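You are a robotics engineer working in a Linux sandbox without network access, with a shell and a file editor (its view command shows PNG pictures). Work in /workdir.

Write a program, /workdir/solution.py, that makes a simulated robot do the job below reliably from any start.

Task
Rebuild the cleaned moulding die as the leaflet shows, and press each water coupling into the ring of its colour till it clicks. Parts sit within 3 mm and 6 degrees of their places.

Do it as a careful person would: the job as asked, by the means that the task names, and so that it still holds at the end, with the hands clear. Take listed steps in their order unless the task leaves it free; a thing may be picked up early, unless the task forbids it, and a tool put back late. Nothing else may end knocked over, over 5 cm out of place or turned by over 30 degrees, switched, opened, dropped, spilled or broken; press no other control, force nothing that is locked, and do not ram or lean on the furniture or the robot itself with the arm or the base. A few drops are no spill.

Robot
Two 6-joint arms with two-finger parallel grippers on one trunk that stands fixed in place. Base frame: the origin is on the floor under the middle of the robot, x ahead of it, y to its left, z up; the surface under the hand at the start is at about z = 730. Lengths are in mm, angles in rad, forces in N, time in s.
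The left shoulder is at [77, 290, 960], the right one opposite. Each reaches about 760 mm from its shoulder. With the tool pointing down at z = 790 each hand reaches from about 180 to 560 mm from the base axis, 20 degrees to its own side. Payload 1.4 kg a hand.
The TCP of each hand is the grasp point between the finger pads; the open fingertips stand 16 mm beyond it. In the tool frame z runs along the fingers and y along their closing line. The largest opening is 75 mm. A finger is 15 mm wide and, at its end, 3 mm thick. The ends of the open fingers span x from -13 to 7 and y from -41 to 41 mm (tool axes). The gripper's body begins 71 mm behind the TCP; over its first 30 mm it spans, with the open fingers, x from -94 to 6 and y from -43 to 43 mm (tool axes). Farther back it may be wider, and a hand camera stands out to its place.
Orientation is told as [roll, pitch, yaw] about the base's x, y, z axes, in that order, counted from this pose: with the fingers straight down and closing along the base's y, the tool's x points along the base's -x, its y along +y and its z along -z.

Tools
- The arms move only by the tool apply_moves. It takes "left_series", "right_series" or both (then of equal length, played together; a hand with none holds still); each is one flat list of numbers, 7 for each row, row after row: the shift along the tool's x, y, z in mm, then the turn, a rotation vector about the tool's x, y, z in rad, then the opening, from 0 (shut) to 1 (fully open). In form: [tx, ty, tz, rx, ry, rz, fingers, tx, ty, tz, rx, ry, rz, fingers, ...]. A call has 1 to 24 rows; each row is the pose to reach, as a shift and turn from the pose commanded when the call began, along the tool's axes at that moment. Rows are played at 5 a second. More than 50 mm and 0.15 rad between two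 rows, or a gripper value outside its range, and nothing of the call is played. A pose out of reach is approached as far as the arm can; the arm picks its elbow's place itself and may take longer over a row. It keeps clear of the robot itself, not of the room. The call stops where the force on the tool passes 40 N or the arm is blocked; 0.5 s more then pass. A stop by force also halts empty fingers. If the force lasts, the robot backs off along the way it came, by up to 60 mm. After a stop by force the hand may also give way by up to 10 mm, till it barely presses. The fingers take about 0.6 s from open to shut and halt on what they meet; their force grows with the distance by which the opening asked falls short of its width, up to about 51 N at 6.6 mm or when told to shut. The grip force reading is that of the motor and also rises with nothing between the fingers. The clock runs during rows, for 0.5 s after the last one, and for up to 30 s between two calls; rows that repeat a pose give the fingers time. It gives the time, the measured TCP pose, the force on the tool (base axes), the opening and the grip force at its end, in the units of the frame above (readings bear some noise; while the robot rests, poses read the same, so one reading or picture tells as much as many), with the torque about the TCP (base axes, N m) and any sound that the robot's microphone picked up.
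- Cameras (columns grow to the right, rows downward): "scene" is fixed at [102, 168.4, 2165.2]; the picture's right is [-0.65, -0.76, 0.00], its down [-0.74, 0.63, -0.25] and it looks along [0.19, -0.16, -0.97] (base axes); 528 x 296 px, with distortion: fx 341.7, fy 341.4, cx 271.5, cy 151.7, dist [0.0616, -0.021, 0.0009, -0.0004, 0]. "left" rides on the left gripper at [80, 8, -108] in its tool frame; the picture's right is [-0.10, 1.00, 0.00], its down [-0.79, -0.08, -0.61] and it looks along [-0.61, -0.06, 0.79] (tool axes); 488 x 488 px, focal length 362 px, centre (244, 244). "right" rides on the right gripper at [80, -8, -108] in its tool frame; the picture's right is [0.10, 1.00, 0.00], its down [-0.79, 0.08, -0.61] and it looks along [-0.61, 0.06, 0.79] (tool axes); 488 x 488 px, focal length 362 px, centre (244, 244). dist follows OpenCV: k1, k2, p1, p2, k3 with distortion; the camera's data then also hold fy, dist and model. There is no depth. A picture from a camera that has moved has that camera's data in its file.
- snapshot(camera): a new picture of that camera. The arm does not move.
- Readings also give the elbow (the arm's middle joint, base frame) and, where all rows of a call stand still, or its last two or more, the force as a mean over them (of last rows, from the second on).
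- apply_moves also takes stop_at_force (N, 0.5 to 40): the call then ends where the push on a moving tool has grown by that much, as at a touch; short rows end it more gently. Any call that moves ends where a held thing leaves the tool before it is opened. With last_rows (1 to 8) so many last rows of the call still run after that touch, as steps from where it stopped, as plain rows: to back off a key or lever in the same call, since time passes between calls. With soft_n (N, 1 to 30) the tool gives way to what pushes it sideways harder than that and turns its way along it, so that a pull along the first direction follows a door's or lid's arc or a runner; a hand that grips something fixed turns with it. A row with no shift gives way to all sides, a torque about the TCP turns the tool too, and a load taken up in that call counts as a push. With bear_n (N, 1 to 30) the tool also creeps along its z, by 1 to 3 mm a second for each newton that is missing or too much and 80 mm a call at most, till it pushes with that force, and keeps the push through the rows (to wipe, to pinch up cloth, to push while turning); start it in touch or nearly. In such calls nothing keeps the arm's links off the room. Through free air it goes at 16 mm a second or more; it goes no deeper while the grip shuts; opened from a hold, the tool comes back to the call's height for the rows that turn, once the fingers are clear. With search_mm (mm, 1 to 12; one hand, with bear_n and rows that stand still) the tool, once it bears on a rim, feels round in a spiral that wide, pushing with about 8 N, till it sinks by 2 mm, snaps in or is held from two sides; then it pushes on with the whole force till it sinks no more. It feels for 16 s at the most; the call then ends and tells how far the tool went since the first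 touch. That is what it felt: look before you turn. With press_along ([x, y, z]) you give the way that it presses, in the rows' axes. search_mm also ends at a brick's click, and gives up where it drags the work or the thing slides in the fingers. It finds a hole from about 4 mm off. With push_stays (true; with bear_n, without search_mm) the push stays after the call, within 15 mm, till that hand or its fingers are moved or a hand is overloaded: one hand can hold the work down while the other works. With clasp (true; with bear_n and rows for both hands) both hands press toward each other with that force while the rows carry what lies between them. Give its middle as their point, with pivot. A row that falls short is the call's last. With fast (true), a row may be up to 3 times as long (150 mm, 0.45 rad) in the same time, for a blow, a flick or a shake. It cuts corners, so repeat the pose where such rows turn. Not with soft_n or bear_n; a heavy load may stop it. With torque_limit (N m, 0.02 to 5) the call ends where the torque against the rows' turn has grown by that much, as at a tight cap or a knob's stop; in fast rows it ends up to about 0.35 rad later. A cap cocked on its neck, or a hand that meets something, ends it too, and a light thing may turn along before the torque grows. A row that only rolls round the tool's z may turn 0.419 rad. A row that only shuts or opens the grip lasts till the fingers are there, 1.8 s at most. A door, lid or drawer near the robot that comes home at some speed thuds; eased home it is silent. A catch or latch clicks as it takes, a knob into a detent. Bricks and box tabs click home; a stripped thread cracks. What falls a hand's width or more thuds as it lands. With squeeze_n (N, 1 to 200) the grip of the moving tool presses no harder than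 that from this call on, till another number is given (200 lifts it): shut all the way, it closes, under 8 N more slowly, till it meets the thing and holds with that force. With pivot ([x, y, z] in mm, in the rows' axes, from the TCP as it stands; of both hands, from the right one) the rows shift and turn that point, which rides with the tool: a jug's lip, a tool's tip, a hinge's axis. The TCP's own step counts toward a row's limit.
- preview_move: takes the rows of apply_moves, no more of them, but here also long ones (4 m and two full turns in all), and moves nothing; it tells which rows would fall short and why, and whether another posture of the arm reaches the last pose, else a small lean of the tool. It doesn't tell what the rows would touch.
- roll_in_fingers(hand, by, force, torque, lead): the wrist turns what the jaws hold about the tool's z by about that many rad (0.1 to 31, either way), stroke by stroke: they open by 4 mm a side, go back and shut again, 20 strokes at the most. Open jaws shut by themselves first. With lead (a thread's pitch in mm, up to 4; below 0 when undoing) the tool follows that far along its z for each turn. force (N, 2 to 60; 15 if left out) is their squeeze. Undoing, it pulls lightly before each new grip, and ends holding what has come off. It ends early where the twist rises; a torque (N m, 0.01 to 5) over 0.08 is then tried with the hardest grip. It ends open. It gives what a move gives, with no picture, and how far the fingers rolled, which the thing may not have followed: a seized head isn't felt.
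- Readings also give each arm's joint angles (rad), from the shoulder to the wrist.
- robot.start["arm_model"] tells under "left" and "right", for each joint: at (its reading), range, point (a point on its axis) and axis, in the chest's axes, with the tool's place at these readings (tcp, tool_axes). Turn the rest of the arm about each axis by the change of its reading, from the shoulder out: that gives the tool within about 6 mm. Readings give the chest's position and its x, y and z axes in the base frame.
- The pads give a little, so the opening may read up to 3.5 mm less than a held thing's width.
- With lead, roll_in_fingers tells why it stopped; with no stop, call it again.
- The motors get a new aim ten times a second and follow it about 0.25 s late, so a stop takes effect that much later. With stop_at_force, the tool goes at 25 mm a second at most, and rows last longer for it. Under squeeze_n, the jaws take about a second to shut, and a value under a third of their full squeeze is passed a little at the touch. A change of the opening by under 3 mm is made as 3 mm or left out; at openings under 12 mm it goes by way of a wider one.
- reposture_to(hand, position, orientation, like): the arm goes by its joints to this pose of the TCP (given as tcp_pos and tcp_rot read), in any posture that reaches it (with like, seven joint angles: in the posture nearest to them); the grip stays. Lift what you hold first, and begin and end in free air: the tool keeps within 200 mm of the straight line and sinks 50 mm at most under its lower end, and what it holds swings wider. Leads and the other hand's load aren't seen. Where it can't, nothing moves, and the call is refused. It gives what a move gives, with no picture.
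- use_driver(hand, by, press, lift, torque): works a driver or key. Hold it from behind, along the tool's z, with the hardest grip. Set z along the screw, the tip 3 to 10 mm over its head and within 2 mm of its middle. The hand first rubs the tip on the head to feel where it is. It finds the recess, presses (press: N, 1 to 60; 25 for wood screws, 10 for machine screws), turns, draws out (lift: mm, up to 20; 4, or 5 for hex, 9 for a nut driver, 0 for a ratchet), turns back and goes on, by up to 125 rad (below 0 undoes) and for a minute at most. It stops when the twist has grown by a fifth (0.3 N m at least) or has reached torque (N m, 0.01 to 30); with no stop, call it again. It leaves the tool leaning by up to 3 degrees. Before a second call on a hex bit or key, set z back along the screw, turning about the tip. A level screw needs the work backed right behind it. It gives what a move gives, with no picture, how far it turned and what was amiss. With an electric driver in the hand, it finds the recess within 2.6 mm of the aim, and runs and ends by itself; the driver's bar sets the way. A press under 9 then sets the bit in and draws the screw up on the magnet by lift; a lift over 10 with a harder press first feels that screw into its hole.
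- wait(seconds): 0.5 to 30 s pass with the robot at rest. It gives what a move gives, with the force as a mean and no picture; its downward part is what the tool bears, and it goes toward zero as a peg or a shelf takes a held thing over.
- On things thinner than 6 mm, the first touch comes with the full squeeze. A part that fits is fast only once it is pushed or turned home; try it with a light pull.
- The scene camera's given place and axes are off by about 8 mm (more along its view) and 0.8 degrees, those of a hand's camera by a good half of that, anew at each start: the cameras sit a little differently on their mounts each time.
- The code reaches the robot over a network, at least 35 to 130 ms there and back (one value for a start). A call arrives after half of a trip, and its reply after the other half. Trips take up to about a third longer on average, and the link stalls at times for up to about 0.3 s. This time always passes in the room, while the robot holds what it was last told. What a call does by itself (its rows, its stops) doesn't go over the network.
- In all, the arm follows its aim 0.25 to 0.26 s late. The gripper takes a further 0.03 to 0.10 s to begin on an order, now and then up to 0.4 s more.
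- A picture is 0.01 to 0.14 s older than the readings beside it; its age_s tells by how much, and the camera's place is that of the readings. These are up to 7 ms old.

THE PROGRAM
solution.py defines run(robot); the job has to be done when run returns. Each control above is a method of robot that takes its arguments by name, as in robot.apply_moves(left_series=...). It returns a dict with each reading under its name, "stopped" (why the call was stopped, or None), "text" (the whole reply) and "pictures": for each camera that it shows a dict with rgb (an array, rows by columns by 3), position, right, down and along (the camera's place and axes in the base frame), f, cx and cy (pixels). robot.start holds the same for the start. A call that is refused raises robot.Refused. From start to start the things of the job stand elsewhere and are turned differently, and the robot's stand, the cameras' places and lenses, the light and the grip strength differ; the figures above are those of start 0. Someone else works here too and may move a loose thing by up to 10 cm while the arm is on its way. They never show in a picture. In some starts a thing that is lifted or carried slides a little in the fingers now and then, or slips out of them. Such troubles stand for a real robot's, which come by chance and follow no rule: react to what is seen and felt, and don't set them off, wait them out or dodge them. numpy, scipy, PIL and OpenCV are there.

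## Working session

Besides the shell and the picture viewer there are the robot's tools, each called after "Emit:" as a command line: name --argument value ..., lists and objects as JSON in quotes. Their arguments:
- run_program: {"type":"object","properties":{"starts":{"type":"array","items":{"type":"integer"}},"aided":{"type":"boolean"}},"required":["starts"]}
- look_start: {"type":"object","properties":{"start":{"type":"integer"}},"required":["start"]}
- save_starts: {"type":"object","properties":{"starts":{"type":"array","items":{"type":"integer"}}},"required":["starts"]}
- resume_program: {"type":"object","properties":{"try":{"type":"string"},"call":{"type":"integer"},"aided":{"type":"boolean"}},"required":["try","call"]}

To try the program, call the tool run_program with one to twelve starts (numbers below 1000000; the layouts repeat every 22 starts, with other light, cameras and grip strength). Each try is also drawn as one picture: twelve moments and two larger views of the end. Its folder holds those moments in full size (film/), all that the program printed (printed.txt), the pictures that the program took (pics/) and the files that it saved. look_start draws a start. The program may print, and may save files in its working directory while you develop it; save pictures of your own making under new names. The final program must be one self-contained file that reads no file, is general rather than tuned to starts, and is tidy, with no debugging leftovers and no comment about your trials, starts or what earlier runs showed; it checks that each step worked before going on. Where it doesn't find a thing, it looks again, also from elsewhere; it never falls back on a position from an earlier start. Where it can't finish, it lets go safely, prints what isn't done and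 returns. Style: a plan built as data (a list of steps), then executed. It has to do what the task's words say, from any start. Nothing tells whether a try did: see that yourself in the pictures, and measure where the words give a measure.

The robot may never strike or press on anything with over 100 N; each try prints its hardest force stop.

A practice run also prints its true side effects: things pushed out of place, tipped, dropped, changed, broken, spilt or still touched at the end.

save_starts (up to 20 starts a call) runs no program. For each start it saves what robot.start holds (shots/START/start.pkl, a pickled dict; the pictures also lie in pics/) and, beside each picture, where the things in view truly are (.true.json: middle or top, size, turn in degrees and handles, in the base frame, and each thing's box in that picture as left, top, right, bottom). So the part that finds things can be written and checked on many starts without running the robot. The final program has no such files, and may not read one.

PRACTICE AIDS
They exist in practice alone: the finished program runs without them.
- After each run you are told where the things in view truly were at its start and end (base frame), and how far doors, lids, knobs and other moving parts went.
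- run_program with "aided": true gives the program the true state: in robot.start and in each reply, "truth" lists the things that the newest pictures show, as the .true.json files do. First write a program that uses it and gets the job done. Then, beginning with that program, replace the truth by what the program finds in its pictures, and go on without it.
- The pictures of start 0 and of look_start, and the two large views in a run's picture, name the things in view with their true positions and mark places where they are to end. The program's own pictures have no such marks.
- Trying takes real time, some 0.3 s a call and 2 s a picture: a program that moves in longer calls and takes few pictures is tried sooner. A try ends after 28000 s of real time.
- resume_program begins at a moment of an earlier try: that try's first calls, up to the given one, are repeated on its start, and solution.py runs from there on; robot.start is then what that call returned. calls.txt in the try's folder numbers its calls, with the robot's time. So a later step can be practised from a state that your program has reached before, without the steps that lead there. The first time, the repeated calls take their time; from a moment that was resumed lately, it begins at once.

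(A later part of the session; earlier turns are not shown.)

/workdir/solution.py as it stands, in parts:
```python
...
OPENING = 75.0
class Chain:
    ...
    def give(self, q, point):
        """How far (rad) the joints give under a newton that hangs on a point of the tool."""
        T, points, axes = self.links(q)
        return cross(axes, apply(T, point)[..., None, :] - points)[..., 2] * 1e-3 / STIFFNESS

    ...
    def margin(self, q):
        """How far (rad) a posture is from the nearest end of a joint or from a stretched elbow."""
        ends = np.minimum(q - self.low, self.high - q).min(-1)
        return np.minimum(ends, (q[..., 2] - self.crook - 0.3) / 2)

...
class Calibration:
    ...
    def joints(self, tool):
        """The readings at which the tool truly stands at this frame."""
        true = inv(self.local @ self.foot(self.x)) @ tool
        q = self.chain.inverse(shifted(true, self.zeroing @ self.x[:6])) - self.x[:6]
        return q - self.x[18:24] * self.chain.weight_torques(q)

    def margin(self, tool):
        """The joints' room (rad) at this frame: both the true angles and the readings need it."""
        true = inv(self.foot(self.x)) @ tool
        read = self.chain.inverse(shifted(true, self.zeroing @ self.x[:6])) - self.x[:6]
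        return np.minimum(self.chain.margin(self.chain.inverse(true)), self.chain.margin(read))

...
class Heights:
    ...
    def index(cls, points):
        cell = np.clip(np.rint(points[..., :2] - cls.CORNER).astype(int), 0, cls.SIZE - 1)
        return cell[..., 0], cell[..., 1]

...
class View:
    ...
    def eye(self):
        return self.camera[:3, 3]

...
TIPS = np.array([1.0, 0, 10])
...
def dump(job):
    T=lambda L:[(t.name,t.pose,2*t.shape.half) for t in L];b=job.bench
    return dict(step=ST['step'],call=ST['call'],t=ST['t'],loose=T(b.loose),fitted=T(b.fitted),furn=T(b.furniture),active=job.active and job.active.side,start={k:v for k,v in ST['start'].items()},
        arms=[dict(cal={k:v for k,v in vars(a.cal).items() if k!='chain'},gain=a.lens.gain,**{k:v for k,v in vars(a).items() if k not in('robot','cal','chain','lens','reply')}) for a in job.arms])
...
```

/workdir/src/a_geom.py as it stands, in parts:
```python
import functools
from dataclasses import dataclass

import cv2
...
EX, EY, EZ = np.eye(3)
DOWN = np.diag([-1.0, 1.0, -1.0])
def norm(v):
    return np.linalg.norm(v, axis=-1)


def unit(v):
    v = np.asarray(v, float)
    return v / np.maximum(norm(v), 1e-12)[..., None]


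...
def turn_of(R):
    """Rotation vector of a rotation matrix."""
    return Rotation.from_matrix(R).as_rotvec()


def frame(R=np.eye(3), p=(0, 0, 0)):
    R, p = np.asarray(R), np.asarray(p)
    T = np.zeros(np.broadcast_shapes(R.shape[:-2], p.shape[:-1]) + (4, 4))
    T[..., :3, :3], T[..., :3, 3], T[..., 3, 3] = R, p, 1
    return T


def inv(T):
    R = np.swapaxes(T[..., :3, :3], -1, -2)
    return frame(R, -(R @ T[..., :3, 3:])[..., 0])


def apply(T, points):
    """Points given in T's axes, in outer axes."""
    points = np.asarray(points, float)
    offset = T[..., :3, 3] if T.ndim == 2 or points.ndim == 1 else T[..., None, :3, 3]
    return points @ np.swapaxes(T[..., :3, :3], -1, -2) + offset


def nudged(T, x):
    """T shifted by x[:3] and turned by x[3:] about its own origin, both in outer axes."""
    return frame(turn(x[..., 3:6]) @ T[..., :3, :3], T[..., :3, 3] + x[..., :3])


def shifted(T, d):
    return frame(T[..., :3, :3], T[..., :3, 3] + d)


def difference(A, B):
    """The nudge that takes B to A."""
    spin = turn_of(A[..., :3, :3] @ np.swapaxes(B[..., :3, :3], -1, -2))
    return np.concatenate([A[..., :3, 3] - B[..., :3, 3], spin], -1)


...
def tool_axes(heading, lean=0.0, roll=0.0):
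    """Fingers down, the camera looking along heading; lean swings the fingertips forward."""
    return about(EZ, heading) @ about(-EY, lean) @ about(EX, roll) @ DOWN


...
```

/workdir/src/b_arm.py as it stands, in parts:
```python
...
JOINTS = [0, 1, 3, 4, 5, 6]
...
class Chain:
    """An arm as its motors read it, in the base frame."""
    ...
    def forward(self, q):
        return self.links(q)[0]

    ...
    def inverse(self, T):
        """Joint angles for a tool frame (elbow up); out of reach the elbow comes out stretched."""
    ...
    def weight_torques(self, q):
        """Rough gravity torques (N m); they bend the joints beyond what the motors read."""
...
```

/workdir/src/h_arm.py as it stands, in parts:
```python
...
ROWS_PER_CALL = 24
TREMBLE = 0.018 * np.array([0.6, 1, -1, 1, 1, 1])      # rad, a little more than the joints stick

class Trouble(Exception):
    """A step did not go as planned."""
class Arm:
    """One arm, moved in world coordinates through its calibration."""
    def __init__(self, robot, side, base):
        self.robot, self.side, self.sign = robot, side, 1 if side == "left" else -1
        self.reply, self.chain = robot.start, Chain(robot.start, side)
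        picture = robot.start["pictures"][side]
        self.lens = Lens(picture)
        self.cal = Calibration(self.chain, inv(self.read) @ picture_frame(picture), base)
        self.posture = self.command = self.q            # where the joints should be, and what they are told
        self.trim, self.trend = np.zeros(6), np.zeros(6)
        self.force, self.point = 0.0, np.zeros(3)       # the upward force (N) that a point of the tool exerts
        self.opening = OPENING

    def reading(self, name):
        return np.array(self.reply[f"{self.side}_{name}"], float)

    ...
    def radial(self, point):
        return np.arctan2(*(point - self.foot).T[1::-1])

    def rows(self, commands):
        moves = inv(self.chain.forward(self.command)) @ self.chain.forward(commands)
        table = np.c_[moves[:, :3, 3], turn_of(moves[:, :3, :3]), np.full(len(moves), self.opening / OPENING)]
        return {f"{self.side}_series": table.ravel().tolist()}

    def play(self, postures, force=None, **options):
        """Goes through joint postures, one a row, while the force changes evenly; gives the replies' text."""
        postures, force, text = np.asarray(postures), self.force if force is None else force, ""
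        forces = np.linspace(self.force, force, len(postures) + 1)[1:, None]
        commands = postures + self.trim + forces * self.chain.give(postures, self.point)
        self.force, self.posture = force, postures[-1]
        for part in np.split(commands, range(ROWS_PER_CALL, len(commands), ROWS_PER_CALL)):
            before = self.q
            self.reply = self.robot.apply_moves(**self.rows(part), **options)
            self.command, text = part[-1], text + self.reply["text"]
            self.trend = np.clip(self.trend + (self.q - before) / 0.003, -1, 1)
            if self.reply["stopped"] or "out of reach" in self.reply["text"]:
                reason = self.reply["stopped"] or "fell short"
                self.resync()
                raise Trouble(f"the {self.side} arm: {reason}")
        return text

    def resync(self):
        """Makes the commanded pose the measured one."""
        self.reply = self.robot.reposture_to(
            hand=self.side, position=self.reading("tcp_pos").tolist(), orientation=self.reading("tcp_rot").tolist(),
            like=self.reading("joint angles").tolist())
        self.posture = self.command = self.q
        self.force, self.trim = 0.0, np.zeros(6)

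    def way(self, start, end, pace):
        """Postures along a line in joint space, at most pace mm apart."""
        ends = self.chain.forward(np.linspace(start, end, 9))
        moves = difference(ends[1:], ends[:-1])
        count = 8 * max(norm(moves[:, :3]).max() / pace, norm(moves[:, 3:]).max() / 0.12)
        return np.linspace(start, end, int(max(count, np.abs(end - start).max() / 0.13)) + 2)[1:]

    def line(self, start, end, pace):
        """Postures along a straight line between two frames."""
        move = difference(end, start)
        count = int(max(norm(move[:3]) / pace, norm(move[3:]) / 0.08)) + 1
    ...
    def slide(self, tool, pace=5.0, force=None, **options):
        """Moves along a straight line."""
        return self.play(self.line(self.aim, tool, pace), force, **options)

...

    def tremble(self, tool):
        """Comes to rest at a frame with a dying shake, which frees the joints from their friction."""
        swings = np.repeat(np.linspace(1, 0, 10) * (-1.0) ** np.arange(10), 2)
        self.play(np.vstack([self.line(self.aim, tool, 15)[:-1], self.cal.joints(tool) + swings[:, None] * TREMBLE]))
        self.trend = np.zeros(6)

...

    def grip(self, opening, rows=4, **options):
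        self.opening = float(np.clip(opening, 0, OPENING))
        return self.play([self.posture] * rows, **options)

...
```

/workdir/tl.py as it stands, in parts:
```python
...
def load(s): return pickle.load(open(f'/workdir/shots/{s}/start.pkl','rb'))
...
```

```bash
cd /workdir && cat > exp2.py <<'EOF'
import pickle,time
np.set_printoptions(precision=1,suppress=True,linewidth=170)
LOG=[]
class A:
    def __init__(s,robot,side):
        s.robot=robot;s.side=side;s.r=robot.start;s.chain=Chain(robot.start,side);s.cmd=s.read;s.qc=s.q;s.tag=''
    @property
    def read(s): return frame(Rotation.from_euler('xyz',s.r[s.side+'_tcp_rot']).as_matrix()@DOWN,s.r[s.side+'_tcp_pos'])
    @property
    def q(s): return s.chain.inverse(s.read)
    def rec(s): LOG.append(dict(side=s.side,tag=s.tag,qc=s.qc,cmd=s.cmd,read=s.read,q=s.q,ja=np.array(s.r[s.side+'_joint angles']),F=np.array(s.r[s.side+'_wrist_force']),t=s.r['time'],text=s.r['text']))
    def play(s,qs,g=1,**kw):
        qs=np.array(qs)
        while len(qs):
            part,qs=qs[:24],qs[24:];rel=inv(s.cmd)@s.chain.forward(part)
            s.r=s.robot.apply_moves(**{s.side+'_series':np.c_[rel[:,:3,3],turn_of(rel[:,:3,:3]),[g]*len(rel)].ravel().tolist()},**kw)
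            s.qc=part[-1];s.cmd=s.chain.forward(s.qc)
        s.rec()
    def go(s,q,hold=2):
        n=int(np.abs(q-s.qc).max()/.05)+1;s.play(list(np.linspace(s.qc,q,n+1)[1:])+[q]*hold)
    def line(s,d,pace): 
        n=max(1,int(round(norm(d)/pace)));return s.chain.inverse(shifted(s.cmd,np.arange(1,n+1)[:,None]/n*d))
    def tremble(s): s.play(s.qc+np.repeat(np.linspace(1,0,10)*(-1.0)**np.arange(10),2)[:,None]*TR)
    def repost(s,T):
        s.r=s.robot.reposture_to(hand=s.side,position=T[:3,3].tolist(),orientation=Rotation.from_matrix(T[:3,:3]@DOWN).as_euler('xyz').tolist());s.cmd=T;s.qc=s.chain.inverse(T);s.rec()
TR=0.018*np.array([0.6,1,-1,1,1,1])
def run(robot):
    for side,sg in (('left',1),('right',-1)):
        a=A(robot,side)
        for lean,p in ((0,[360,sg*80,880]),(.9,[430,sg*60,880])):
            q0=a.chain.inverse(frame(tool_axes(-sg*.6,lean),p));a.tag='go';a.go(q0)
            a.tag='wait';a.r=robot.wait(seconds=1);a.rec()
            a.tag='tremble';a.tremble()
            a.tag='down3';a.play(a.line(-24*EZ,3));a.tag='rest';a.play([a.qc]*2);a.play([a.qc]*5)
            a.tag='up3';a.play(a.line(24*EZ,3));a.tag='rest';a.play([a.qc]*2)
            a.tag='tremble';a.tremble()
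            a.tag='step'
            for k in range(12): a.play(a.line(-2*EZ,2))
            a.tag='stepup'
            for k in range(12): a.play(a.line(2*EZ,2))
            a.tag='down1';a.play(a.line(-24*EZ,1));a.tag='up1';a.play(a.line(24*EZ,1))
            a.tag='stepx'
            for d in [EX]*8+[-EX]*8+[EY]*8+[-EY]*8: a.play(a.line(1.5*d,2))
            a.tag='bear';a.play([a.qc]*3,bear_n=3)
            a.tag='afterbear';a.tremble()
            a.tag='repost';a.repost(a.chain.forward(q0));a.tag='tremble';a.tremble()
        a.tag='go';a.go(a.chain.inverse(frame(tool_axes(0.3*sg),[300,400*sg,930])))
    pickle.dump((robot.start,LOG),open('log.pkl','wb'))
EOF
sed -i 's/\[360,sg\*80,880\]/[360,sg*80,900]/; s/\[430,sg\*60,880\]/[430,sg*60,900]/' exp2.py; cat src/a_geom.py src/b_arm.py exp2.py > solution.py
```

```text
(no output)
```

Emit:
run_program --starts '[1]'

```text
start 1: the program ran to its end; ended at 366 s after 290 calls; force stops 0; side effects: none; picture: runs/013_start1/film.png
truly, at the start (base frame, mm): copper insert middle [539.0, 229.0, 753.0], turned 35.0 degrees; tall core pin middle [411.0, 361.0, 761.0], turned -29.0 degrees; steel insert middle [475.0, 376.0, 753.0], turned -156.0 degrees; short core pin middle [341.0, 388.0, 754.0], turned 11.0 degrees; tall core pin middle [452.0, 180.0, 761.0], turned -5.0 degrees; brass insert middle [328.0, 260.0, 753.0], turned -90.0 degrees; tall core pin middle [256.0, 398.0, 753.0], turned -88.0 degrees; thick guide pillar middle [488.0, -340.0, 775.0], turned -90.0 degrees; guide pillar middle [533.0, -55.0, 774.0], turned -96.0 degrees; guide pillar middle [567.0, -182.0, 766.0], turned -12.0 degrees; guide pillar middle [448.0, -383.0, 774.0], turned -118.0 degrees; lock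 block middle [536.0, -338.0, 753.0], turned 8.0 degrees; lock block middle [458.0, -441.0, 753.0], turned -53.0 degrees; sprue bush middle [567.0, -287.0, 745.0], turned 115.0 degrees; blue water coupling middle [551.0, -108.0, 746.0], turned -60.0 degrees; red water coupling middle [462.0, -198.0, 747.0], turned -75.0 degrees
truly, at the end (base frame, mm): copper insert middle [539.0, 229.0, 753.0], turned 35.0 degrees; tall core pin middle [411.0, 361.0, 761.0], turned -29.0 degrees; steel insert middle [475.0, 376.0, 753.0], turned -156.0 degrees; short core pin middle [341.0, 388.0, 754.0], turned 11.0 degrees; tall core pin middle [452.0, 180.0, 761.0], turned -5.0 degrees; brass insert middle [328.0, 260.0, 753.0], turned -90.0 degrees; tall core pin middle [256.0, 398.0, 753.0], turned -88.0 degrees; thick guide pillar middle [488.0, -340.0, 775.0], turned -90.0 degrees; guide pillar middle [533.0, -55.0, 774.0], turned -96.0 degrees; guide pillar middle [567.0, -182.0, 766.0], turned -12.0 degrees; guide pillar middle [448.0, -383.0, 774.0], turned -118.0 degrees; lock block middle [536.0, -338.0, 753.0], turned 8.0 degrees; lock block middle [458.0, -441.0, 753.0], turned -53.0 degrees; sprue bush middle [567.0, -287.0, 745.0], turned 115.0 degrees; blue water coupling middle [551.0, -108.0, 746.0], turned -60.0 degrees; red water coupling middle [462.0, -198.0, 747.0], turned -75.0 degrees
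```

```bash
cd /workdir && cat > an2.py <<'EOF'
exec(open('src/a_geom.py').read());exec(open('src/b_arm.py').read())
import pickle,sys
np.set_printoptions(precision=1,suppress=True,linewidth=170,formatter=dict(float=lambda x:f'{x:5.1f}'))
st,L=pickle.load(open('runs/013_start1/log.pkl','rb'))
for l in L[:int(sys.argv[1])]:
    d=difference(l['read'],l['cmd'])
    print(l['side'][0],f"{l['tag']:8s}",'e',(l['q']-l['qc'])*1e3,'ja',(l['ja'][JOINTS]-l['qc'])*1e3,'xyz',d[:3],'F',l['F'])
    if l['tag'] in('bear','repost'): print('    ',' '.join(x for x in l['text'].split('\n') if not x.startswith(('left_','right_','chest'))))
EOF
python3 an2.py 72
```

```text
l go       e [ -3.1  -5.4   7.8   0.5  -2.1   2.9] ja [ -2.4  -5.6   9.2  -0.2  -1.8   3.6] xyz [ -1.3   1.6   0.3] F [ -0.4   1.4  -0.4]
l wait     e [ -3.2  -5.0   7.3   0.7  -2.1   2.8] ja [ -2.4  -5.6   9.2  -0.2  -1.8   3.6] xyz [ -1.2   1.6   0.3] F [ -0.1   0.4   0.1]
l tremble  e [  0.0   2.9   2.7   1.5   1.8   5.0] ja [  0.6   1.4   4.2  -0.2   2.2   5.6] xyz [ -1.1   0.7  -1.5] F [ -0.5   0.1  -0.1]
l down3    e [ -0.6  -8.0 -10.2   9.4   2.2   4.0] ja [ -1.1  -9.9  -8.0   9.3   2.1   3.5] xyz [  1.3  -0.6   5.3] F [  0.6   0.8   0.5]
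l rest     e [ -0.5  -8.3  -9.7   9.2   2.2   4.1] ja [ -1.1  -9.9  -8.0   9.3   2.1   3.5] xyz [  1.2  -0.6   5.3] F [ -0.1   0.6   1.0]
l rest     e [ -0.5  -8.2  -9.5   8.9   2.2   4.1] ja [ -1.1  -9.9  -8.0   9.3   2.1   3.5] xyz [  1.2  -0.6   5.2] F [ -0.6   0.4   0.1]
l up3      e [ -2.2  12.0  -3.4   2.7   0.5   2.1] ja [ -1.8   9.6  -0.1   0.1   2.1   1.4] xyz [  0.1   0.8  -3.4] F [  1.1  -0.2  -0.1]
l rest     e [ -1.3  12.1  -3.5   2.7   0.5   2.9] ja [ -0.8   9.6  -0.1   0.1   2.1   1.4] xyz [ -0.1   0.5  -3.4] F [  0.4  -0.5   0.7]
l tremble  e [  0.5  -1.7   1.2  -1.3  -0.1  -0.2] ja [ -0.8  -2.4   1.9  -0.9   0.1   0.4] xyz [ -0.1  -0.3   0.3] F [ -0.3   0.4  -0.6]
l step     e [  1.4  -2.0  -5.4   5.8  -0.2   0.3] ja [  1.5  -1.6  -4.1   6.4  -0.0   0.4] xyz [ -0.2  -0.7   2.1] F [  0.0   0.9   0.1]
l step     e [  1.2  -4.0 -10.7   8.1  -0.1  -0.3] ja [ -0.1  -4.9 -10.1   6.8  -0.1   0.3] xyz [  0.7  -1.2   4.0] F [  0.9  -0.6   0.3]
l step     e [  0.0  -4.6 -11.8   9.9  -0.2  -0.9] ja [  0.2  -4.2 -11.0   8.1  -0.2   0.3] xyz [  0.9  -0.8   4.5] F [  1.2   0.7   0.1]
l step     e [  1.1  -5.3 -11.2   9.1  -0.2  -0.2] ja [  0.5  -5.6  -9.8   7.4  -0.2   0.2] xyz [  0.7  -1.2   4.5] F [  0.9  -0.2  -0.6]
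l step     e [  0.8  -2.8 -17.4  11.0  -0.2  -0.8] ja [  0.8  -5.0 -13.6   7.7  -0.3   0.2] xyz [  1.8  -1.8   5.0] F [ -0.1   0.1   0.9]
l step     e [  1.8  -4.8 -12.0   9.6  -0.3  -0.2] ja [  1.2  -6.5  -9.2   7.9  -0.4   0.1] xyz [  0.7  -1.5   4.5] F [  0.1  -0.1   0.6]
l step     e [  1.5  -4.6 -15.3  13.0  -0.4  -0.9] ja [  1.5  -7.0 -10.8   9.2  -0.5   0.1] xyz [  0.9  -1.5   5.3] F [ -0.3   0.4   0.3]
l step     e [  3.1  -4.9 -16.4  12.4  -0.4   0.3] ja [  1.8  -6.6 -13.3   9.4  -0.5   0.0] xyz [  0.9  -2.4   5.6] F [  0.8   0.4   0.5]
l step     e [  0.7  -4.9 -13.5   9.7  -0.5  -0.4] ja [  1.1  -6.2  -9.7   8.6  -0.6  -0.0] xyz [  1.4  -1.6   4.9] F [  1.6  -0.4   0.2]
l step     e [  2.2  -2.0 -16.6   9.9  -0.6  -1.3] ja [  1.5  -4.9 -13.1   6.7  -0.7  -0.1] xyz [  1.6  -2.4   4.5] F [ -0.4   0.4   0.0]
l step     e [  2.7  -1.5 -16.1   9.1  -0.7  -1.2] ja [  2.8  -2.7 -11.4   6.8  -0.7  -0.1] xyz [  1.5  -2.6   4.2] F [  0.6  -0.3   1.3]
l step     e [  2.5  -0.4 -19.5  14.4  -0.8   0.2] ja [  2.1  -1.5 -16.6  11.9  -0.8  -0.2] xyz [  1.2  -2.4   4.7] F [  0.3   0.6   1.2]
l stepup   e [  3.0   1.2 -14.3   7.7  -0.9   0.3] ja [  2.4   0.5 -11.6   5.1  -0.9  -0.2] xyz [  1.0  -2.5   2.8] F [  0.0   0.1   0.0]
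l stepup   e [  3.6   2.8  -9.0   0.9  -1.0  -1.4] ja [  2.8   2.5  -6.6  -1.8  -1.0  -0.3] xyz [  0.9  -2.6   0.9] F [  0.7   0.9  -0.2]
l stepup   e [  3.5   3.6  -2.1  -1.7  -1.2  -1.9] ja [  3.1   3.4  -1.5  -1.7  -1.0  -0.3] xyz [ -0.3  -1.7  -0.9] F [ -0.1   0.0  -0.1]
l stepup   e [  3.1   6.1   1.3  -0.5  -1.5  -0.6] ja [  3.4   5.3   3.7  -1.6  -1.1  -0.4] xyz [ -1.5  -0.8  -2.4] F [ -0.3   0.6  -0.7]
l stepup   e [  4.2   6.3   5.6  -4.8  -1.5   2.0] ja [  3.7   7.1   5.0  -4.6  -1.2   0.6] xyz [ -2.0  -1.1  -3.5] F [  0.4   0.2  -0.4]
l stepup   e [  2.1  10.1   3.1  -2.0  -1.7   0.5] ja [  2.1   8.8   7.3  -4.6  -1.3   0.5] xyz [ -1.7  -0.3  -4.3] F [  0.9  -0.3  -0.1]
l stepup   e [  2.8  10.9   5.9  -4.6  -1.8   0.9] ja [  2.4  10.5   7.7  -4.6  -1.3   0.5] xyz [ -2.0  -0.4  -5.3] F [ -0.5   0.6  -0.5]
l stepup   e [  2.6  12.7   9.6  -5.9  -2.0   1.3] ja [  2.7  12.2  11.2  -8.6  -1.4   0.4] xyz [ -2.7   0.1  -6.7] F [  1.2   0.0  -0.6]
l stepup   e [  3.8  13.0  13.2  -9.7  -2.1   2.1] ja [  3.0  11.7  14.8 -11.7  -1.5   0.4] xyz [ -3.1  -0.2  -7.7] F [ -0.4   0.6   0.3]
l stepup   e [  3.3   9.7  17.6 -10.8  -2.2   1.2] ja [  3.4   8.3  20.5 -11.7  -1.5   0.3] xyz [ -3.6   0.4  -7.5] F [  0.3   0.5  -1.1]
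l stepup   e [  3.1  10.6  13.9  -9.8  -2.2   0.7] ja [  3.7   9.8  16.2 -10.9  -1.6   0.3] xyz [ -2.8  -0.0  -7.0] F [  0.4  -0.6  -0.1]
l stepup   e [  3.0  11.4   9.4  -4.0  -2.3   0.2] ja [  4.0  11.2  11.0  -5.0  -1.7   0.2] xyz [ -2.9   0.1  -6.1] F [ -0.7   0.1  -0.5]
l down1    e [  4.9  -6.5  -8.9   9.3  -1.7   1.8] ja [  4.3  -8.1  -6.2   6.6  -1.8   0.2] xyz [ -0.6  -2.4   4.5] F [ -0.1   0.8  -0.6]
l up1      e [  3.3  10.2  11.8  -9.0  -2.3  -0.3] ja [  2.7  11.4  12.8  -8.7  -1.8   0.1] xyz [ -2.5  -0.3  -6.4] F [ -0.5  -0.1  -1.5]
l stepx    e [  5.6   6.2  11.6  -9.7  -2.3   2.7] ja [  5.1   6.5  11.7  -9.6  -1.9   2.1] xyz [ -2.7  -1.4  -5.0] F [  0.5   0.6  -0.6]
l stepx    e [  6.5   0.7  16.1 -10.6  -2.3   3.2] ja [  5.5   1.5  16.6 -10.5  -2.0   3.2] xyz [ -3.4  -1.4  -4.0] F [ -0.3  -0.1  -1.1]
l stepx    e [  6.5  -2.7   8.5  -7.5  -2.1   2.8] ja [  6.9  -3.5  10.7  -8.4  -2.0   3.2] xyz [ -2.1  -2.3  -1.1] F [ -0.9   0.8   0.0]
l stepx    e [  4.7  -7.5  13.5  -9.6  -2.1   2.6] ja [  5.2  -7.5  13.8  -9.4  -2.1   1.2] xyz [ -2.2  -1.4  -0.5] F [ -0.6   0.3   0.1]
l stepx    e [  7.4  -8.9   6.9  -4.4  -2.1   4.9] ja [  7.6 -10.6  10.9  -5.4  -2.2   3.2] xyz [ -2.3  -2.7   1.5] F [ -1.4   0.6  -0.5]
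l stepx    e [  6.7 -10.0   9.1  -5.5  -2.2   3.9] ja [  7.0 -10.7  12.2  -7.4  -2.2   4.1] xyz [ -2.3  -2.3   1.4] F [  0.0  -0.1   0.1]
l stepx    e [  6.3  -6.8   3.6  -1.1  -2.3   3.1] ja [  7.3  -8.8   6.5  -3.5  -2.3   2.1] xyz [ -2.0  -2.3   1.6] F [ -2.9   2.3  -1.1]
l stepx    e [  5.3 -10.1   7.5  -3.5  -2.4   1.7] ja [  5.6 -10.0   9.9  -4.6  -2.4   2.1] xyz [ -2.0  -1.8   1.9] F [ -0.6   0.1  -0.2]
l stepx    e [  2.8  -4.1  -4.0   2.2  -2.5   0.9] ja [  3.0  -6.6   1.2  -1.2  -2.4   0.0] xyz [ -0.3  -1.8   2.4] F [  0.3  -0.6  -0.6]
l stepx    e [  1.5  -0.6  -3.4   0.1  -2.6  -0.8] ja [  1.3  -1.2  -2.3  -0.9  -2.5  -2.1] xyz [  0.1  -1.4   0.9] F [ -0.1  -0.3   0.3]
l stepx    e [  2.8   3.9  -3.0  -0.6  -2.7  -3.9] ja [  2.6   2.1  -1.8  -1.6  -2.6  -4.1] xyz [ -0.2  -1.6  -0.8] F [  1.8  -1.6   0.8]
l stepx    e [ -0.2  10.6 -12.2   3.9  -2.9  -5.3] ja [ -1.1   9.4  -8.3   3.7  -2.7  -6.2] xyz [  1.3  -1.2  -1.1] F [  0.4  -1.1   0.8]
l stepx    e [ -1.2  15.6 -12.7   5.5  -3.0  -8.6] ja [ -0.8  12.6  -9.6   2.9  -2.8  -8.3] xyz [  1.1  -0.6  -2.7] F [  0.6  -0.3   0.3]
l stepx    e [ -1.3  18.3 -11.6   2.8  -3.2  -3.1] ja [ -2.6  17.8  -9.9   1.0  -2.9  -3.4] xyz [  1.1  -0.9  -4.0] F [  0.3  -0.1  -0.2]
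l stepx    e [ -2.7  14.0  -3.7  -0.7  -3.3  -3.9] ja [ -2.3  13.0  -2.1  -0.8  -2.9  -5.5] xyz [  0.6   0.2  -4.2] F [  0.1  -0.7   1.3]
l stepx    e [ -3.0  16.6  -9.3   4.5  -3.4  -4.6] ja [ -2.1  14.2  -6.3   2.2  -3.0  -3.7] xyz [  0.8   0.2  -3.7] F [  1.2  -0.9  -0.3]
l stepx    e [ -0.1  12.6  -5.2   2.5  -3.4  -0.1] ja [ -0.8  12.9  -4.0   2.5  -3.1  -0.8] xyz [ -0.3  -0.6  -3.2] F [  0.9  -1.0  -0.2]
l stepx    e [  1.6  15.5 -11.7   6.3  -3.5   1.2] ja [  0.5  13.5  -9.7   4.6  -3.1   2.2] xyz [ -0.1  -1.6  -2.7] F [  1.5  -1.8   0.3]
l stepx    e [  2.4  13.9  -6.4   4.6  -3.6   3.7] ja [  1.8  13.1  -4.4   3.8  -3.2   3.1] xyz [ -1.1  -1.4  -3.4] F [  0.8  -1.1   0.6]
l stepx    e [  5.2  13.3  -4.1   3.0  -3.6   4.1] ja [  5.1  11.7  -2.0   1.9  -3.3   4.0] xyz [ -1.9  -2.1  -3.7] F [  1.2  -0.7   0.6]
l stepx    e [  5.6  17.1  -6.4   3.7  -3.7   4.1] ja [  5.5  15.2  -3.5   1.0  -3.3   4.0] xyz [ -1.8  -2.4  -4.5] F [  1.0  -0.7   0.8]
l stepx    e [  5.0  14.6  -7.6   5.5  -3.7   3.1] ja [  4.8  13.8  -4.0   3.1  -3.4   2.9] xyz [ -1.6  -2.2  -3.3] F [  1.7  -0.8   0.2]
l stepx    e [  4.4  15.6  -8.8   5.7  -3.7   2.1] ja [  5.2  15.3  -5.5   3.2  -3.4   2.9] xyz [ -1.2  -2.1  -3.4] F [  0.6  -0.3  -0.8]
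l stepx    e [  4.6  18.2  -8.7   3.2  -3.8   2.0] ja [  4.5  18.8  -7.9   3.2  -3.5   0.9] xyz [ -0.9  -2.4  -4.4] F [  0.9  -0.4   0.2]
l stepx    e [  4.4  16.2  -4.7   1.3  -3.8  -1.6] ja [  3.8  15.5  -2.7  -0.6  -3.6  -1.2] xyz [ -1.3  -1.9  -4.6] F [  0.5   0.0  -0.5]
l stepx    e [  0.7  12.8   0.2  -0.2  -3.9  -4.7] ja [  1.1  12.2   2.5  -0.4  -3.7  -4.3] xyz [ -1.1  -0.2  -4.5] F [  0.2  -0.4  -0.5]
l stepx    e [ -0.4   9.6   5.3  -1.9  -4.0  -8.1] ja [  0.4   8.9   7.7  -2.2  -3.8  -7.4] xyz [ -1.5   0.7  -4.5] F [  0.4  -0.2   0.0]
l stepx    e [ -1.2   5.2   7.1  -3.2  -4.1  -8.3] ja [ -0.3   5.6   7.9  -4.1  -3.9  -8.4] xyz [ -1.3   0.9  -3.4] F [ -0.9   0.7  -0.3]
l stepx    e [ -3.2   3.2  10.4  -3.5  -4.2  -9.7] ja [ -3.0   2.3  13.3  -5.9  -3.9  -9.5] xyz [ -1.5   2.0  -3.4] F [ -0.9   1.4   0.2]
l stepx    e [ -4.0   0.2   7.6  -4.5  -4.2 -10.9] ja [ -4.7  -1.1   9.6  -5.8  -4.0 -10.5] xyz [ -0.2   1.6  -1.8] F [ -0.8   0.6   0.2]
l stepx    e [ -5.3  -4.8  10.0  -5.8  -4.1  -1.6] ja [ -5.3  -4.5  10.0  -5.8  -4.1  -3.6] xyz [ -0.2   1.6  -0.6] F [  0.3   0.8  -0.7]
l stepx    e [ -5.6  -7.2  13.1  -6.4  -4.2  -4.2] ja [ -6.0  -7.9  15.5  -7.7  -4.2  -4.6] xyz [ -0.6   2.1  -0.4] F [ -1.3   1.0  -0.3]
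l bear     e [ -4.6  -6.8  17.8 -30.5  -3.7  -3.2] ja [ -4.0  -7.9  20.5 -30.7  -4.2  -2.6] xyz [  2.9  -0.7  -2.5] F [  0.9  -0.7   0.6]
     time: 75.8 left joints allow a turn about the tool's z of: [2.094, -2.094]
l afterbear e [ -0.7  10.1  17.8 -35.4   0.0  -1.3] ja [ -1.0   9.1  18.5 -35.7  -1.2  -1.6] xyz [  2.4  -1.5  -8.7] F [  0.0  -0.5  -0.8]
l repost   e [ -4.7   4.1   3.0   1.0   0.7  -0.1] ja [ -4.1   2.5   6.1  -0.1   2.1   0.5] xyz [  0.0   2.3  -2.0] F [ -1.0  -0.1  -1.3]
     time: 81.2
l tremble  e [ -0.1  -0.7   6.7  -3.9   1.9  -2.4] ja [ -1.1  -0.5   7.1  -5.1   2.1  -3.5] xyz [ -0.6   0.8  -1.3] F [ -0.7   0.4   0.0]
l go       e [  3.3   9.3 -11.0  16.6   3.3   0.4] ja [  2.8   8.1  -9.6  16.6   2.1   0.8] xyz [ -0.7  -0.8  -2.5] F [ -0.1   0.0  -0.7]
```

```bash
cd /workdir && cat > an3.py <<'EOF'
exec(open('src/a_geom.py').read());exec(open('src/b_arm.py').read())
import pickle,sys
np.set_printoptions(precision=1,suppress=True,linewidth=170,formatter=dict(float=lambda x:f'{x:5.1f}'))
st,L=pickle.load(open('runs/013_start1/log.pkl','rb'))
idx=[i for i,l in enumerate(L) if l['tag']=='wait']
for i0 in idx:
    S=L[i0:i0+66];ch=Chain(st,S[0]['side']);print(S[0]['side'],'q',S[0]['q'],'tau',ch.weight_torques(S[0]['q']))
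    F=[];B=[];R=[]
    for j in range(6):
        best=None
        for f in np.arange(1,25,.5):
            x=None;P=[];E=[]
            for l in S:
                qc=l['qc'][j]*1e3
                if l['tag']=='tremble': x=qc
                if x is None: continue
                x=np.clip(x,qc-f,qc+f);P.append(x);E.append(l['q'][j]*1e3)
            r=np.array(E)-P
            if best is None or r.std()<best[0]: best=(r.std(),f,r.mean())
        R.append(best[0]);F.append(best[1]);B.append(best[2])
    print('  f',np.array(F),'bias',np.array(B),'res',np.array(R))
    for l in S+L[i0+66:i0+70]:
        if l['tag'] in('tremble','down3','up3','down1','up1','repost'): print('    ',f"{l['tag']:8s}",(l['q']-l['qc'])*1e3,difference(l['read'],l['cmd'])[:3])
EOF
python3 an3.py
```

```text
left q [  0.6   0.6   1.4   1.2   1.6   0.0] tau [  0.0  10.0   5.2   0.1   0.0  -0.0]
  f [  4.5  11.5  10.0   6.0   4.5   4.0] bias [  0.2   4.6  -1.3   0.9   0.0   0.0] res [  1.6   3.4   4.7   3.8   0.6   2.3]
     tremble  [  0.0   2.9   2.7   1.5   1.8   5.0] [ -1.1   0.7  -1.5]
     down3    [ -0.6  -8.0 -10.2   9.4   2.2   4.0] [  1.3  -0.6   5.3]
     up3      [ -2.2  12.0  -3.4   2.7   0.5   2.1] [  0.1   0.8  -3.4]
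     tremble  [  0.5  -1.7   1.2  -1.3  -0.1  -0.2] [ -0.1  -0.3   0.3]
     down1    [  4.9  -6.5  -8.9   9.3  -1.7   1.8] [ -0.6  -2.4   4.5]
     up1      [  3.3  10.2  11.8  -9.0  -2.3  -0.3] [ -2.5  -0.3  -6.4]
     repost   [ -4.7   4.1   3.0   1.0   0.7  -0.1] [  0.0   2.3  -2.0]
     tremble  [ -0.1  -0.7   6.7  -3.9   1.9  -2.4] [ -0.6   0.8  -1.3]
left q [  0.6   0.2   2.2  -0.1   1.5  -0.0] tau [  0.0   7.3   5.6   1.2   0.0   0.0]
  f [  3.5   9.5   8.0  10.0   2.5   4.0] bias [ -2.3  -0.4   3.3   1.1   0.5  -1.3] res [  1.8   2.1   2.9   3.6   3.0   1.4]
     tremble  [ -1.8   1.5   1.5  -0.0  -1.5  -3.7] [ -0.2   0.8  -1.2]
     down3    [  0.2  -8.7 -12.5  17.2   1.5  -2.4] [  1.5  -0.9   5.4]
     up3      [  2.8  12.7   5.2  -2.7   2.4  -1.5] [ -2.2   0.3  -6.8]
     tremble  [ -0.7   2.5   6.4  -5.8   2.0  -2.1] [ -0.7   1.1  -2.5]
     down1    [ -0.7 -11.3  -4.4   9.5  -0.0  -1.4] [  0.7  -0.2   4.8]
     up1      [  0.9   7.8  11.0  -5.8   1.9  -0.4] [ -2.6   1.4  -6.4]
     repost   [ -1.7   4.5  13.5 -15.1   7.6   0.6] [ -0.5   2.7  -4.5]
     tremble  [ -1.9  -0.2   2.1   3.2  -1.1  -0.9] [ -0.8   1.1  -1.2]
right q [  0.6   0.6   1.4   1.2   1.6   0.0] tau [  0.0  10.0   5.2   0.1   0.0   0.0]
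  f [  3.0  13.5   7.5   3.5   1.0   6.0] bias [  1.4   0.6   1.7   4.1   0.8   4.0] res [  1.5   2.5   4.4   4.0   0.7   4.2]
     tremble  [ -2.2   1.7   3.3  -3.0  -0.1   0.8] [  0.3  -1.0  -1.4]
     down3    [  0.4 -16.8   2.5   0.4   0.4   1.6] [  0.4   0.3   5.5]
     up3      [ -0.4   2.5  12.6  -6.0   1.7   1.1] [ -1.5  -1.8  -3.7]
     tremble  [  2.4   0.5   5.4   3.2   1.8  -1.1] [ -2.1  -1.1  -1.1]
     down1    [ -0.4 -12.3  -0.1   3.9   0.4   0.5] [  0.3  -0.3   4.6]
     up1      [  1.6   7.0  11.7  -0.1   1.5   2.6] [ -3.2  -2.0  -4.8]
     repost   [  4.5  11.2   4.6   0.3   3.5   4.8] [ -2.4  -0.2  -4.9]
     tremble  [ -0.0  -0.3   4.9   2.5   1.8  -1.8] [ -1.3  -1.6  -0.7]
right q [  0.6   0.2   2.2  -0.1   1.6  -0.0] tau [  0.0   7.2   5.6   1.2   0.0  -0.0]
  f [  3.0  11.5   9.0   6.0  10.0   6.0] bias [  3.2  -0.3   0.3   2.5   5.5   2.0] res [  2.6   3.2   2.5   3.5   3.6   1.9]
     tremble  [ -0.4   0.6   3.6  -8.2  -3.6  -2.6] [  0.2   0.2  -0.3]
     down3    [ -0.5  -8.2  -4.0   1.3  -1.5  -2.3] [  1.6   0.7   4.7]
     up3      [ -1.0  13.4  12.1 -13.4  -3.2  -3.2] [ -1.8  -1.5  -8.0]
     tremble  [  0.1   6.9   0.4   0.6   3.5   0.8] [ -0.2  -1.0  -3.2]
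     down1    [  3.7  -8.3  -9.5  10.2   5.3  -0.4] [  1.3   1.5   5.3]
     up1      [  3.1  10.4   8.1  -3.0   6.0   0.2] [ -2.4  -1.3  -6.9]
     repost   [  2.8  12.8  -6.4  -6.4   2.8   3.7] [  1.6   2.1  -2.0]
     tremble  [ -0.3   4.3  -2.4  -3.9  -1.5  -4.3] [  1.1   0.4  -0.3]
```

```bash
cd /workdir && grep PREVIEW runs/012_start0/log.txt | awk '{k=substr($0,12,140); if(!(k in s)){s[k]=1; print}}' | cut -c1-300 | head -14; grep -c PREVIEW runs/012_start0/log.txt; python3 - <<'EOF'
import pickle
st,L=pickle.load(open('/workdir/runs/013_start1/log.pkl','rb'))
print(L[5]['text']);print(st['arm_model']['left']['range'])
EOF
```

```text
[52 72s] PREVIEW left hand would fall short: row 10, 11, 12 (row 10: joint 6 at its end (1 is at the shoulder); short by 6.0 mm and 2.915 rad; another posture of the arm reaches the last pose)
[53 72s] PREVIEW left hand would fall short: row 10, 11, 12 (row 10: joint 6 at its end (1 is at the shoulder); short by 19.0 mm and 2.897 rad; another posture of the arm reaches the last pose)
[65 72s] PREVIEW left hand would fall short: row 10, 11, 12 (row 10: joint 6 at its end (1 is at the shoulder); short by 18.0 mm and 2.897 rad; another posture of the arm reaches the last pose)
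[67 72s] PREVIEW left hand would fall short: row 10, 11, 12 (row 10: joint 6 at its end (1 is at the shoulder); short by 15.0 mm and 2.897 rad; another posture of the arm reaches the last pose)
[69 72s] PREVIEW left hand would fall short: row 10, 11, 12 (row 10: joint 6 at its end (1 is at the shoulder); short by 12.0 mm and 2.897 rad; another posture of the arm reaches the last pose)
[73 78s] PREVIEW left hand would fall short: row 10, 11, 12 (row 10: joint 6 at its end (1 is at the shoulder); short by 9.0 mm and 2.409 rad; another posture of the arm reaches the last pose)
[74 78s] PREVIEW left hand would fall short: row 10, 11, 12 (row 10: joint 6 at its end (1 is at the shoulder); short by 11.0 mm and 2.426 rad; another posture of the arm reaches the last pose)
[86 78s] PREVIEW left hand would fall short: row 10, 11, 12 (row 10: joint 6 at its end (1 is at the shoulder); short by 10.0 mm and 2.426 rad; another posture of the arm reaches the last pose)
[88 78s] PREVIEW left hand would fall short: row 10, 11, 12 (row 10: joint 6 at its end (1 is at the shoulder); short by 9.0 mm and 2.426 rad; another posture of the arm reaches the last pose)
[89 78s] PREVIEW left hand would fall short: row 10, 11, 12 (row 10: joint 6 at its end (1 is at the shoulder); short by 10.0 mm and 2.409 rad; another posture of the arm reaches the last pose)
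[90 78s] PREVIEW left hand would fall short: row 10, 11, 12 (row 10: joint 6 at its end (1 is at the shoulder); short by 6.0 mm and 2.513 rad; another posture of the arm reaches the last pose)
[200 299s] PREVIEW right hand would fall short: row 10, 11, 12 (row 10: the arm would meet the robot's body; short by 18.0 mm and 0.052 rad; no clear posture reaches the last pose from here)
[201 299s] PREVIEW right hand would fall short: row 10, 11, 12 (row 10: the arm would meet the robot's body; short by 13.0 mm and 0.07 rad; no clear posture reaches the last pose from here)
[204 299s] PREVIEW right hand would fall short: row 10, 11, 12 (row 10: joint 6 at its end (1 is at the shoulder); short by 50.0 mm and 2.635 rad; no clear posture reaches the last pose from here)
54
time: 13.9
left_tcp_pos: [361.4, 79.6, 881.2]
left_tcp_rot: [0.002, -0.009, -0.595]
left_wrist_force: [-0.6, 0.4, 0.1]
left_mean force: [-0.31, -0.05, 0.38]
left_ft_torque: [0.01, -0.01, 0.01]
left_finger_gap: 75.0
left_grip_force: 0.1
left_joint angles: [0.628, 0.6, 0.0, 1.433, 1.1, 1.573, 0.033]
left_elbow: [196.8, 199.9, 1178.0]
right_tcp_pos: [289.5, -421.1, 965.1]
right_tcp_rot: [-0.01, 0.002, -0.004]
right_wrist_force: [0.1, -0.1, 1.4]
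right_mean force: [-0.16, 0.02, -0.04]
right_ft_torque: [-0.03, 0.02, 0.0]
right_finger_gap: 75.0
right_grip_force: 0.2
right_joint angles: [-0.412, 0.101, 0.0, 1.778, 1.258, 1.581, -0.408]
right_elbow: [103.1, -319.0, 1222.8]
left joints allow a turn about the tool's z of: [2.094, -2.094]
chest position: [-0.1, 0.1, 959.8]
chest axes: [[1.0, 0.0, 0.0], [0.0, 1.0, 0.0], [0.0, 0.0, 1.0]]
[[-2.58309, 3.01942], [-1.53589, 2.05949], [0.0, 0.0], [0.03491, 3.05433], [-1.53589, 1.53589], [0.03491, 3.10669], [-2.05949, 2.05949]]
```

```bash
cd /workdir && python3 - <<'EOF'
import re
s=open('src/h_arm.py').read()
a=s.index('    def rows(self, commands):');b=s.index('    def way(self')
s=s[:a]+'''    def rows(self, commands):
        moves = inv(self.chain.forward(self.command)) @ self.chain.forward(commands)
        turns = turn_of(moves[:, :3, :3])
        for before, after in zip(turns, turns[1:]):
            if norm(after - before) > np.pi:
                after -= 2 * np.pi * unit(after)
        table = np.c_[moves[:, :3, 3], turns, np.full(len(moves), self.opening / OPENING)]
        return {f"{self.side}_series": table.ravel().tolist()}

    def play(self, postures, force=None, shake=None, **options):
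        """Goes through joint postures, one a row, while the force changes evenly; gives the replies' text.

        Each joint is told more by what friction and force take from it.
        """
        postures, force, text = np.asarray(postures), self.force if force is None else force, ""
        trends = np.array(list(itertools.accumulate(np.diff([self.posture, *postures], axis=0) / 0.002,
                                                    lambda trend, step: np.clip(trend + step, -1, 1), initial=self.trend)))
        forces = np.linspace(self.force, force, len(postures) + 1)[1:, None]
        commands = postures + self.trim + forces * self.chain.give(postures, self.point)
        commands += trends[1:] * FRICTION if shake is None else shake
        self.force, self.posture, self.trend = force, postures[-1], trends[-1] * (shake is None)
        while len(commands):
            count = max(1, (np.abs(commands[:ROWS_PER_CALL] - self.command).sum(1) < 2.5).cumprod().sum())
            self.reply = self.robot.apply_moves(**self.rows(commands[:count]), **options)
            self.command, commands, text = commands[count - 1], commands[count:], text + self.reply["text"]
            if self.reply["stopped"] or "out of reach" in self.reply["text"]:
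                self.lose_command()
                raise Trouble(f"the {self.side} arm: {self.reply['stopped'] or 'fell short'}")
        return text

    def lose_command(self):
        """After the robot has moved by itself, the measured pose has to stand in for the commanded one."""
        self.posture = self.command = self.q
        self.force, self.trim, self.trend, self.in_step = 0.0, np.zeros(6), np.zeros(6), False

    def regain_command(self):
        tool = self.chain.forward(self.command)
        self.reply = self.robot.reposture_to(
            hand=self.side, position=tool[:3, 3].tolist(), like=self.reading("joint angles").tolist(),
            orientation=Rotation.from_matrix(tool[:3, :3] @ DOWN).as_euler("xyz").tolist())
        self.in_step = True

'''+s[b:]
a=s.index('    def tremble(self');b=s.index('    def grip(self')
s=s[:a]+'''    def tremble(self):
        """Comes to rest with a dying shake, which frees the joints from their friction."""
        swings = np.repeat(np.linspace(1, 0, 10) * (-1.0) ** np.arange(10), 2)
        self.play([self.posture] * len(swings), shake=swings[:, None] * TREMBLE)

    def miss(self, point):
        """What a point of the tool lacks of being where it should be."""
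        return apply(self.aim, point) - apply(self.tool, point)

    def make_up(self, nudge):
        """Tells the joints that much more from now on."""
        self.trim = self.trim + self.cal.joints(nudged(self.aim, nudge)) - self.cal.joints(self.aim)

    def settle(self, tool, point):
        """Brings a point of the tool to rest where this frame has it."""
        self.slide(tool, 10)
        for _ in range(3):
            self.tremble()
            if norm(self.miss(point) * [1, 1, 0.2]) < 1.2:
                break
            self.make_up(0.7 * difference(self.aim, self.tool))

    def creep(self, tool, point):
        """Moves along a straight line in small steps, and steers a point of the tool along it."""
        for posture in self.line(self.aim, tool, 3):
            self.play([posture])
            self.make_up(np.r_[np.clip(0.45 * self.miss(point), -1, 1), 0, 0, 0])

    def feel(self, force):
        """Lets the robot feel downwards for a hole, and push in."""
        self.reply = self.robot.apply_moves(**self.rows([self.command] * 2), bear_n=force, search_mm=5,
                                            press_along=(-self.read[2, :3]).tolist())
        self.lose_command()

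'''+s[b:]
s=s.replace('''TREMBLE = 0.018''','''FRICTION = 1e-3 * np.array([4, 10.5, 9, 7, 3, 4])        # rad, by which the joints trail their command
TREMBLE = 0.018''').replace("        self.opening = OPENING\n","        self.opening, self.in_step = OPENING, True\n")
s=s.replace("self.rows([self.command] * 2)","self.rows(np.array([self.command] * 2))")
open('src/h_arm.py','w').write(s)
s=open('src/a_geom.py').read().replace("import functools\n","import functools\nimport itertools\n");open('src/a_geom.py','w').write(s)
EOF
cat > exp3.py <<'EOF'
import pickle,time
np.set_printoptions(precision=1,suppress=True,linewidth=170,formatter=dict(float=lambda x:f'{x:5.1f}'))
def run(robot):
    f=open('log.txt','w');P=[];rng=np.random.default_rng(1);t0=time.time()
    for side,sg in (('left',1),('right',-1)):
        a=Arm(robot,side,np.eye(4))
        def go(T): a.play([*a.way(a.posture,a.cal.joints(T),30),a.cal.joints(T)])
        for lean,p in ((0,[400,sg*60,885]),(.9,[430,sg*60,900]),(0.1,[300,sg*300,885])):
            T=frame(tool_axes(-sg*.6,lean),p);go(T);print(side,'go',a.miss(TIPS),file=f)
            for k in range(2):
                a.settle(T,TIPS);print(side,'settled',a.miss(TIPS),file=f);M=[]
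                for z in range(1,8): a.creep(shifted(T,-2.9*z*EZ),TIPS);M.append(a.miss(TIPS))
                print(np.array(M).T,file=f)
                a.slide(T);print(' up',a.miss(TIPS),file=f);a.trim*=0
            a.tremble();a.slide(shifted(T,-20*EZ),3);print(' down',a.miss(TIPS),file=f);a.slide(T)
        T=frame(tool_axes(-sg*.3,0),[330,sg*150,900]);go(T);n=0
        while n<330 and side=='right' or n<60:
            p=np.array([rng.uniform(150,380),-sg*rng.uniform(-330,260),rng.uniform(750,900)])
            G=frame(tool_axes(a.radial(p)+rng.uniform(-1.9,1.9),rng.uniform(-.6,1.1),rng.uniform(-.2,.2)),p);q=a.cal.joints(G)
            if a.chain.margin(q)<.03: continue
            n+=1;t=robot.preview_move(**a.rows(np.linspace(a.command,q,9)[1:]))['text'];P.append((side,q,t))
        print('real',time.time()-t0,file=f)
        go(frame(tool_axes(0.5*sg,.1),[280,470*sg,930]))
    pickle.dump((robot.start,P),open('prev.pkl','wb'))
EOF
cat src/[a-w]_*.py exp3.py > solution.py
```

```text
(no output)
```

Emit:
run_program --starts '[2]'

```text
start 2: the program ran to its end; ended at 304 s after 544 calls; force stops 0; side effects: none; picture: runs/014_start2/film.png
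truly, at the start (base frame, mm): copper insert middle [278.0, 230.0, 753.0], turned -90.0 degrees; short core pin middle [307.0, 423.0, 754.0], turned -50.0 degrees; steel insert middle [482.0, 415.0, 753.0], turned 45.0 degrees; short core pin middle [235.0, 408.0, 754.0], turned -12.0 degrees; tall core pin middle [397.0, 433.0, 761.0], turned -12.0 degrees; brass insert middle [493.0, 227.0, 753.0], turned -164.0 degrees; short core pin middle [391.0, 201.0, 754.0], turned 152.0 degrees; tall core pin middle [362.0, 468.0, 736.0], turned 0.0 degrees; thick guide pillar middle [407.0, -248.0, 774.0], turned 53.0 degrees; guide pillar middle [503.0, -285.0, 774.0], turned -70.0 degrees; guide pillar middle [475.0, -157.0, 774.0], turned 0.0 degrees; guide pillar middle [473.0, -384.0, 774.0], turned 162.0 degrees; lock block middle [273.0, -270.0, 753.0], turned -90.0 degrees; lock block middle [507.0, -346.0, 753.0], turned -90.0 degrees; sprue bush middle [273.0, -195.0, 754.0], turned -90.0 degrees; blue water coupling middle [494.0, -243.0, 747.0], turned -6.0 degrees
truly, at the end (base frame, mm): copper insert middle [278.0, 230.0, 753.0], turned -90.0 degrees; short core pin middle [307.0, 423.0, 754.0], turned -50.0 degrees; tall core pin middle [499.0, 309.0, 761.0], turned -154.0 degrees; steel insert middle [482.0, 415.0, 753.0], turned 45.0 degrees; short core pin middle [235.0, 408.0, 754.0], turned -12.0 degrees; tall core pin middle [397.0, 433.0, 761.0], turned -12.0 degrees; brass insert middle [493.0, 227.0, 753.0], turned -164.0 degrees; short core pin middle [391.0, 201.0, 754.0], turned 152.0 degrees; tall core pin middle [362.0, 468.0, 736.0], turned 0.0 degrees; thick guide pillar middle [407.0, -248.0, 774.0], turned 53.0 degrees; guide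 pillar middle [503.0, -285.0, 774.0], turned -70.0 degrees; guide pillar middle [475.0, -157.0, 774.0], turned 0.0 degrees; guide pillar middle [473.0, -384.0, 774.0], turned 162.0 degrees; lock block middle [273.0, -270.0, 753.0], turned -90.0 degrees; lock block middle [507.0, -346.0, 753.0], turned -90.0 degrees; sprue bush middle [273.0, -195.0, 754.0], turned -90.0 degrees
```

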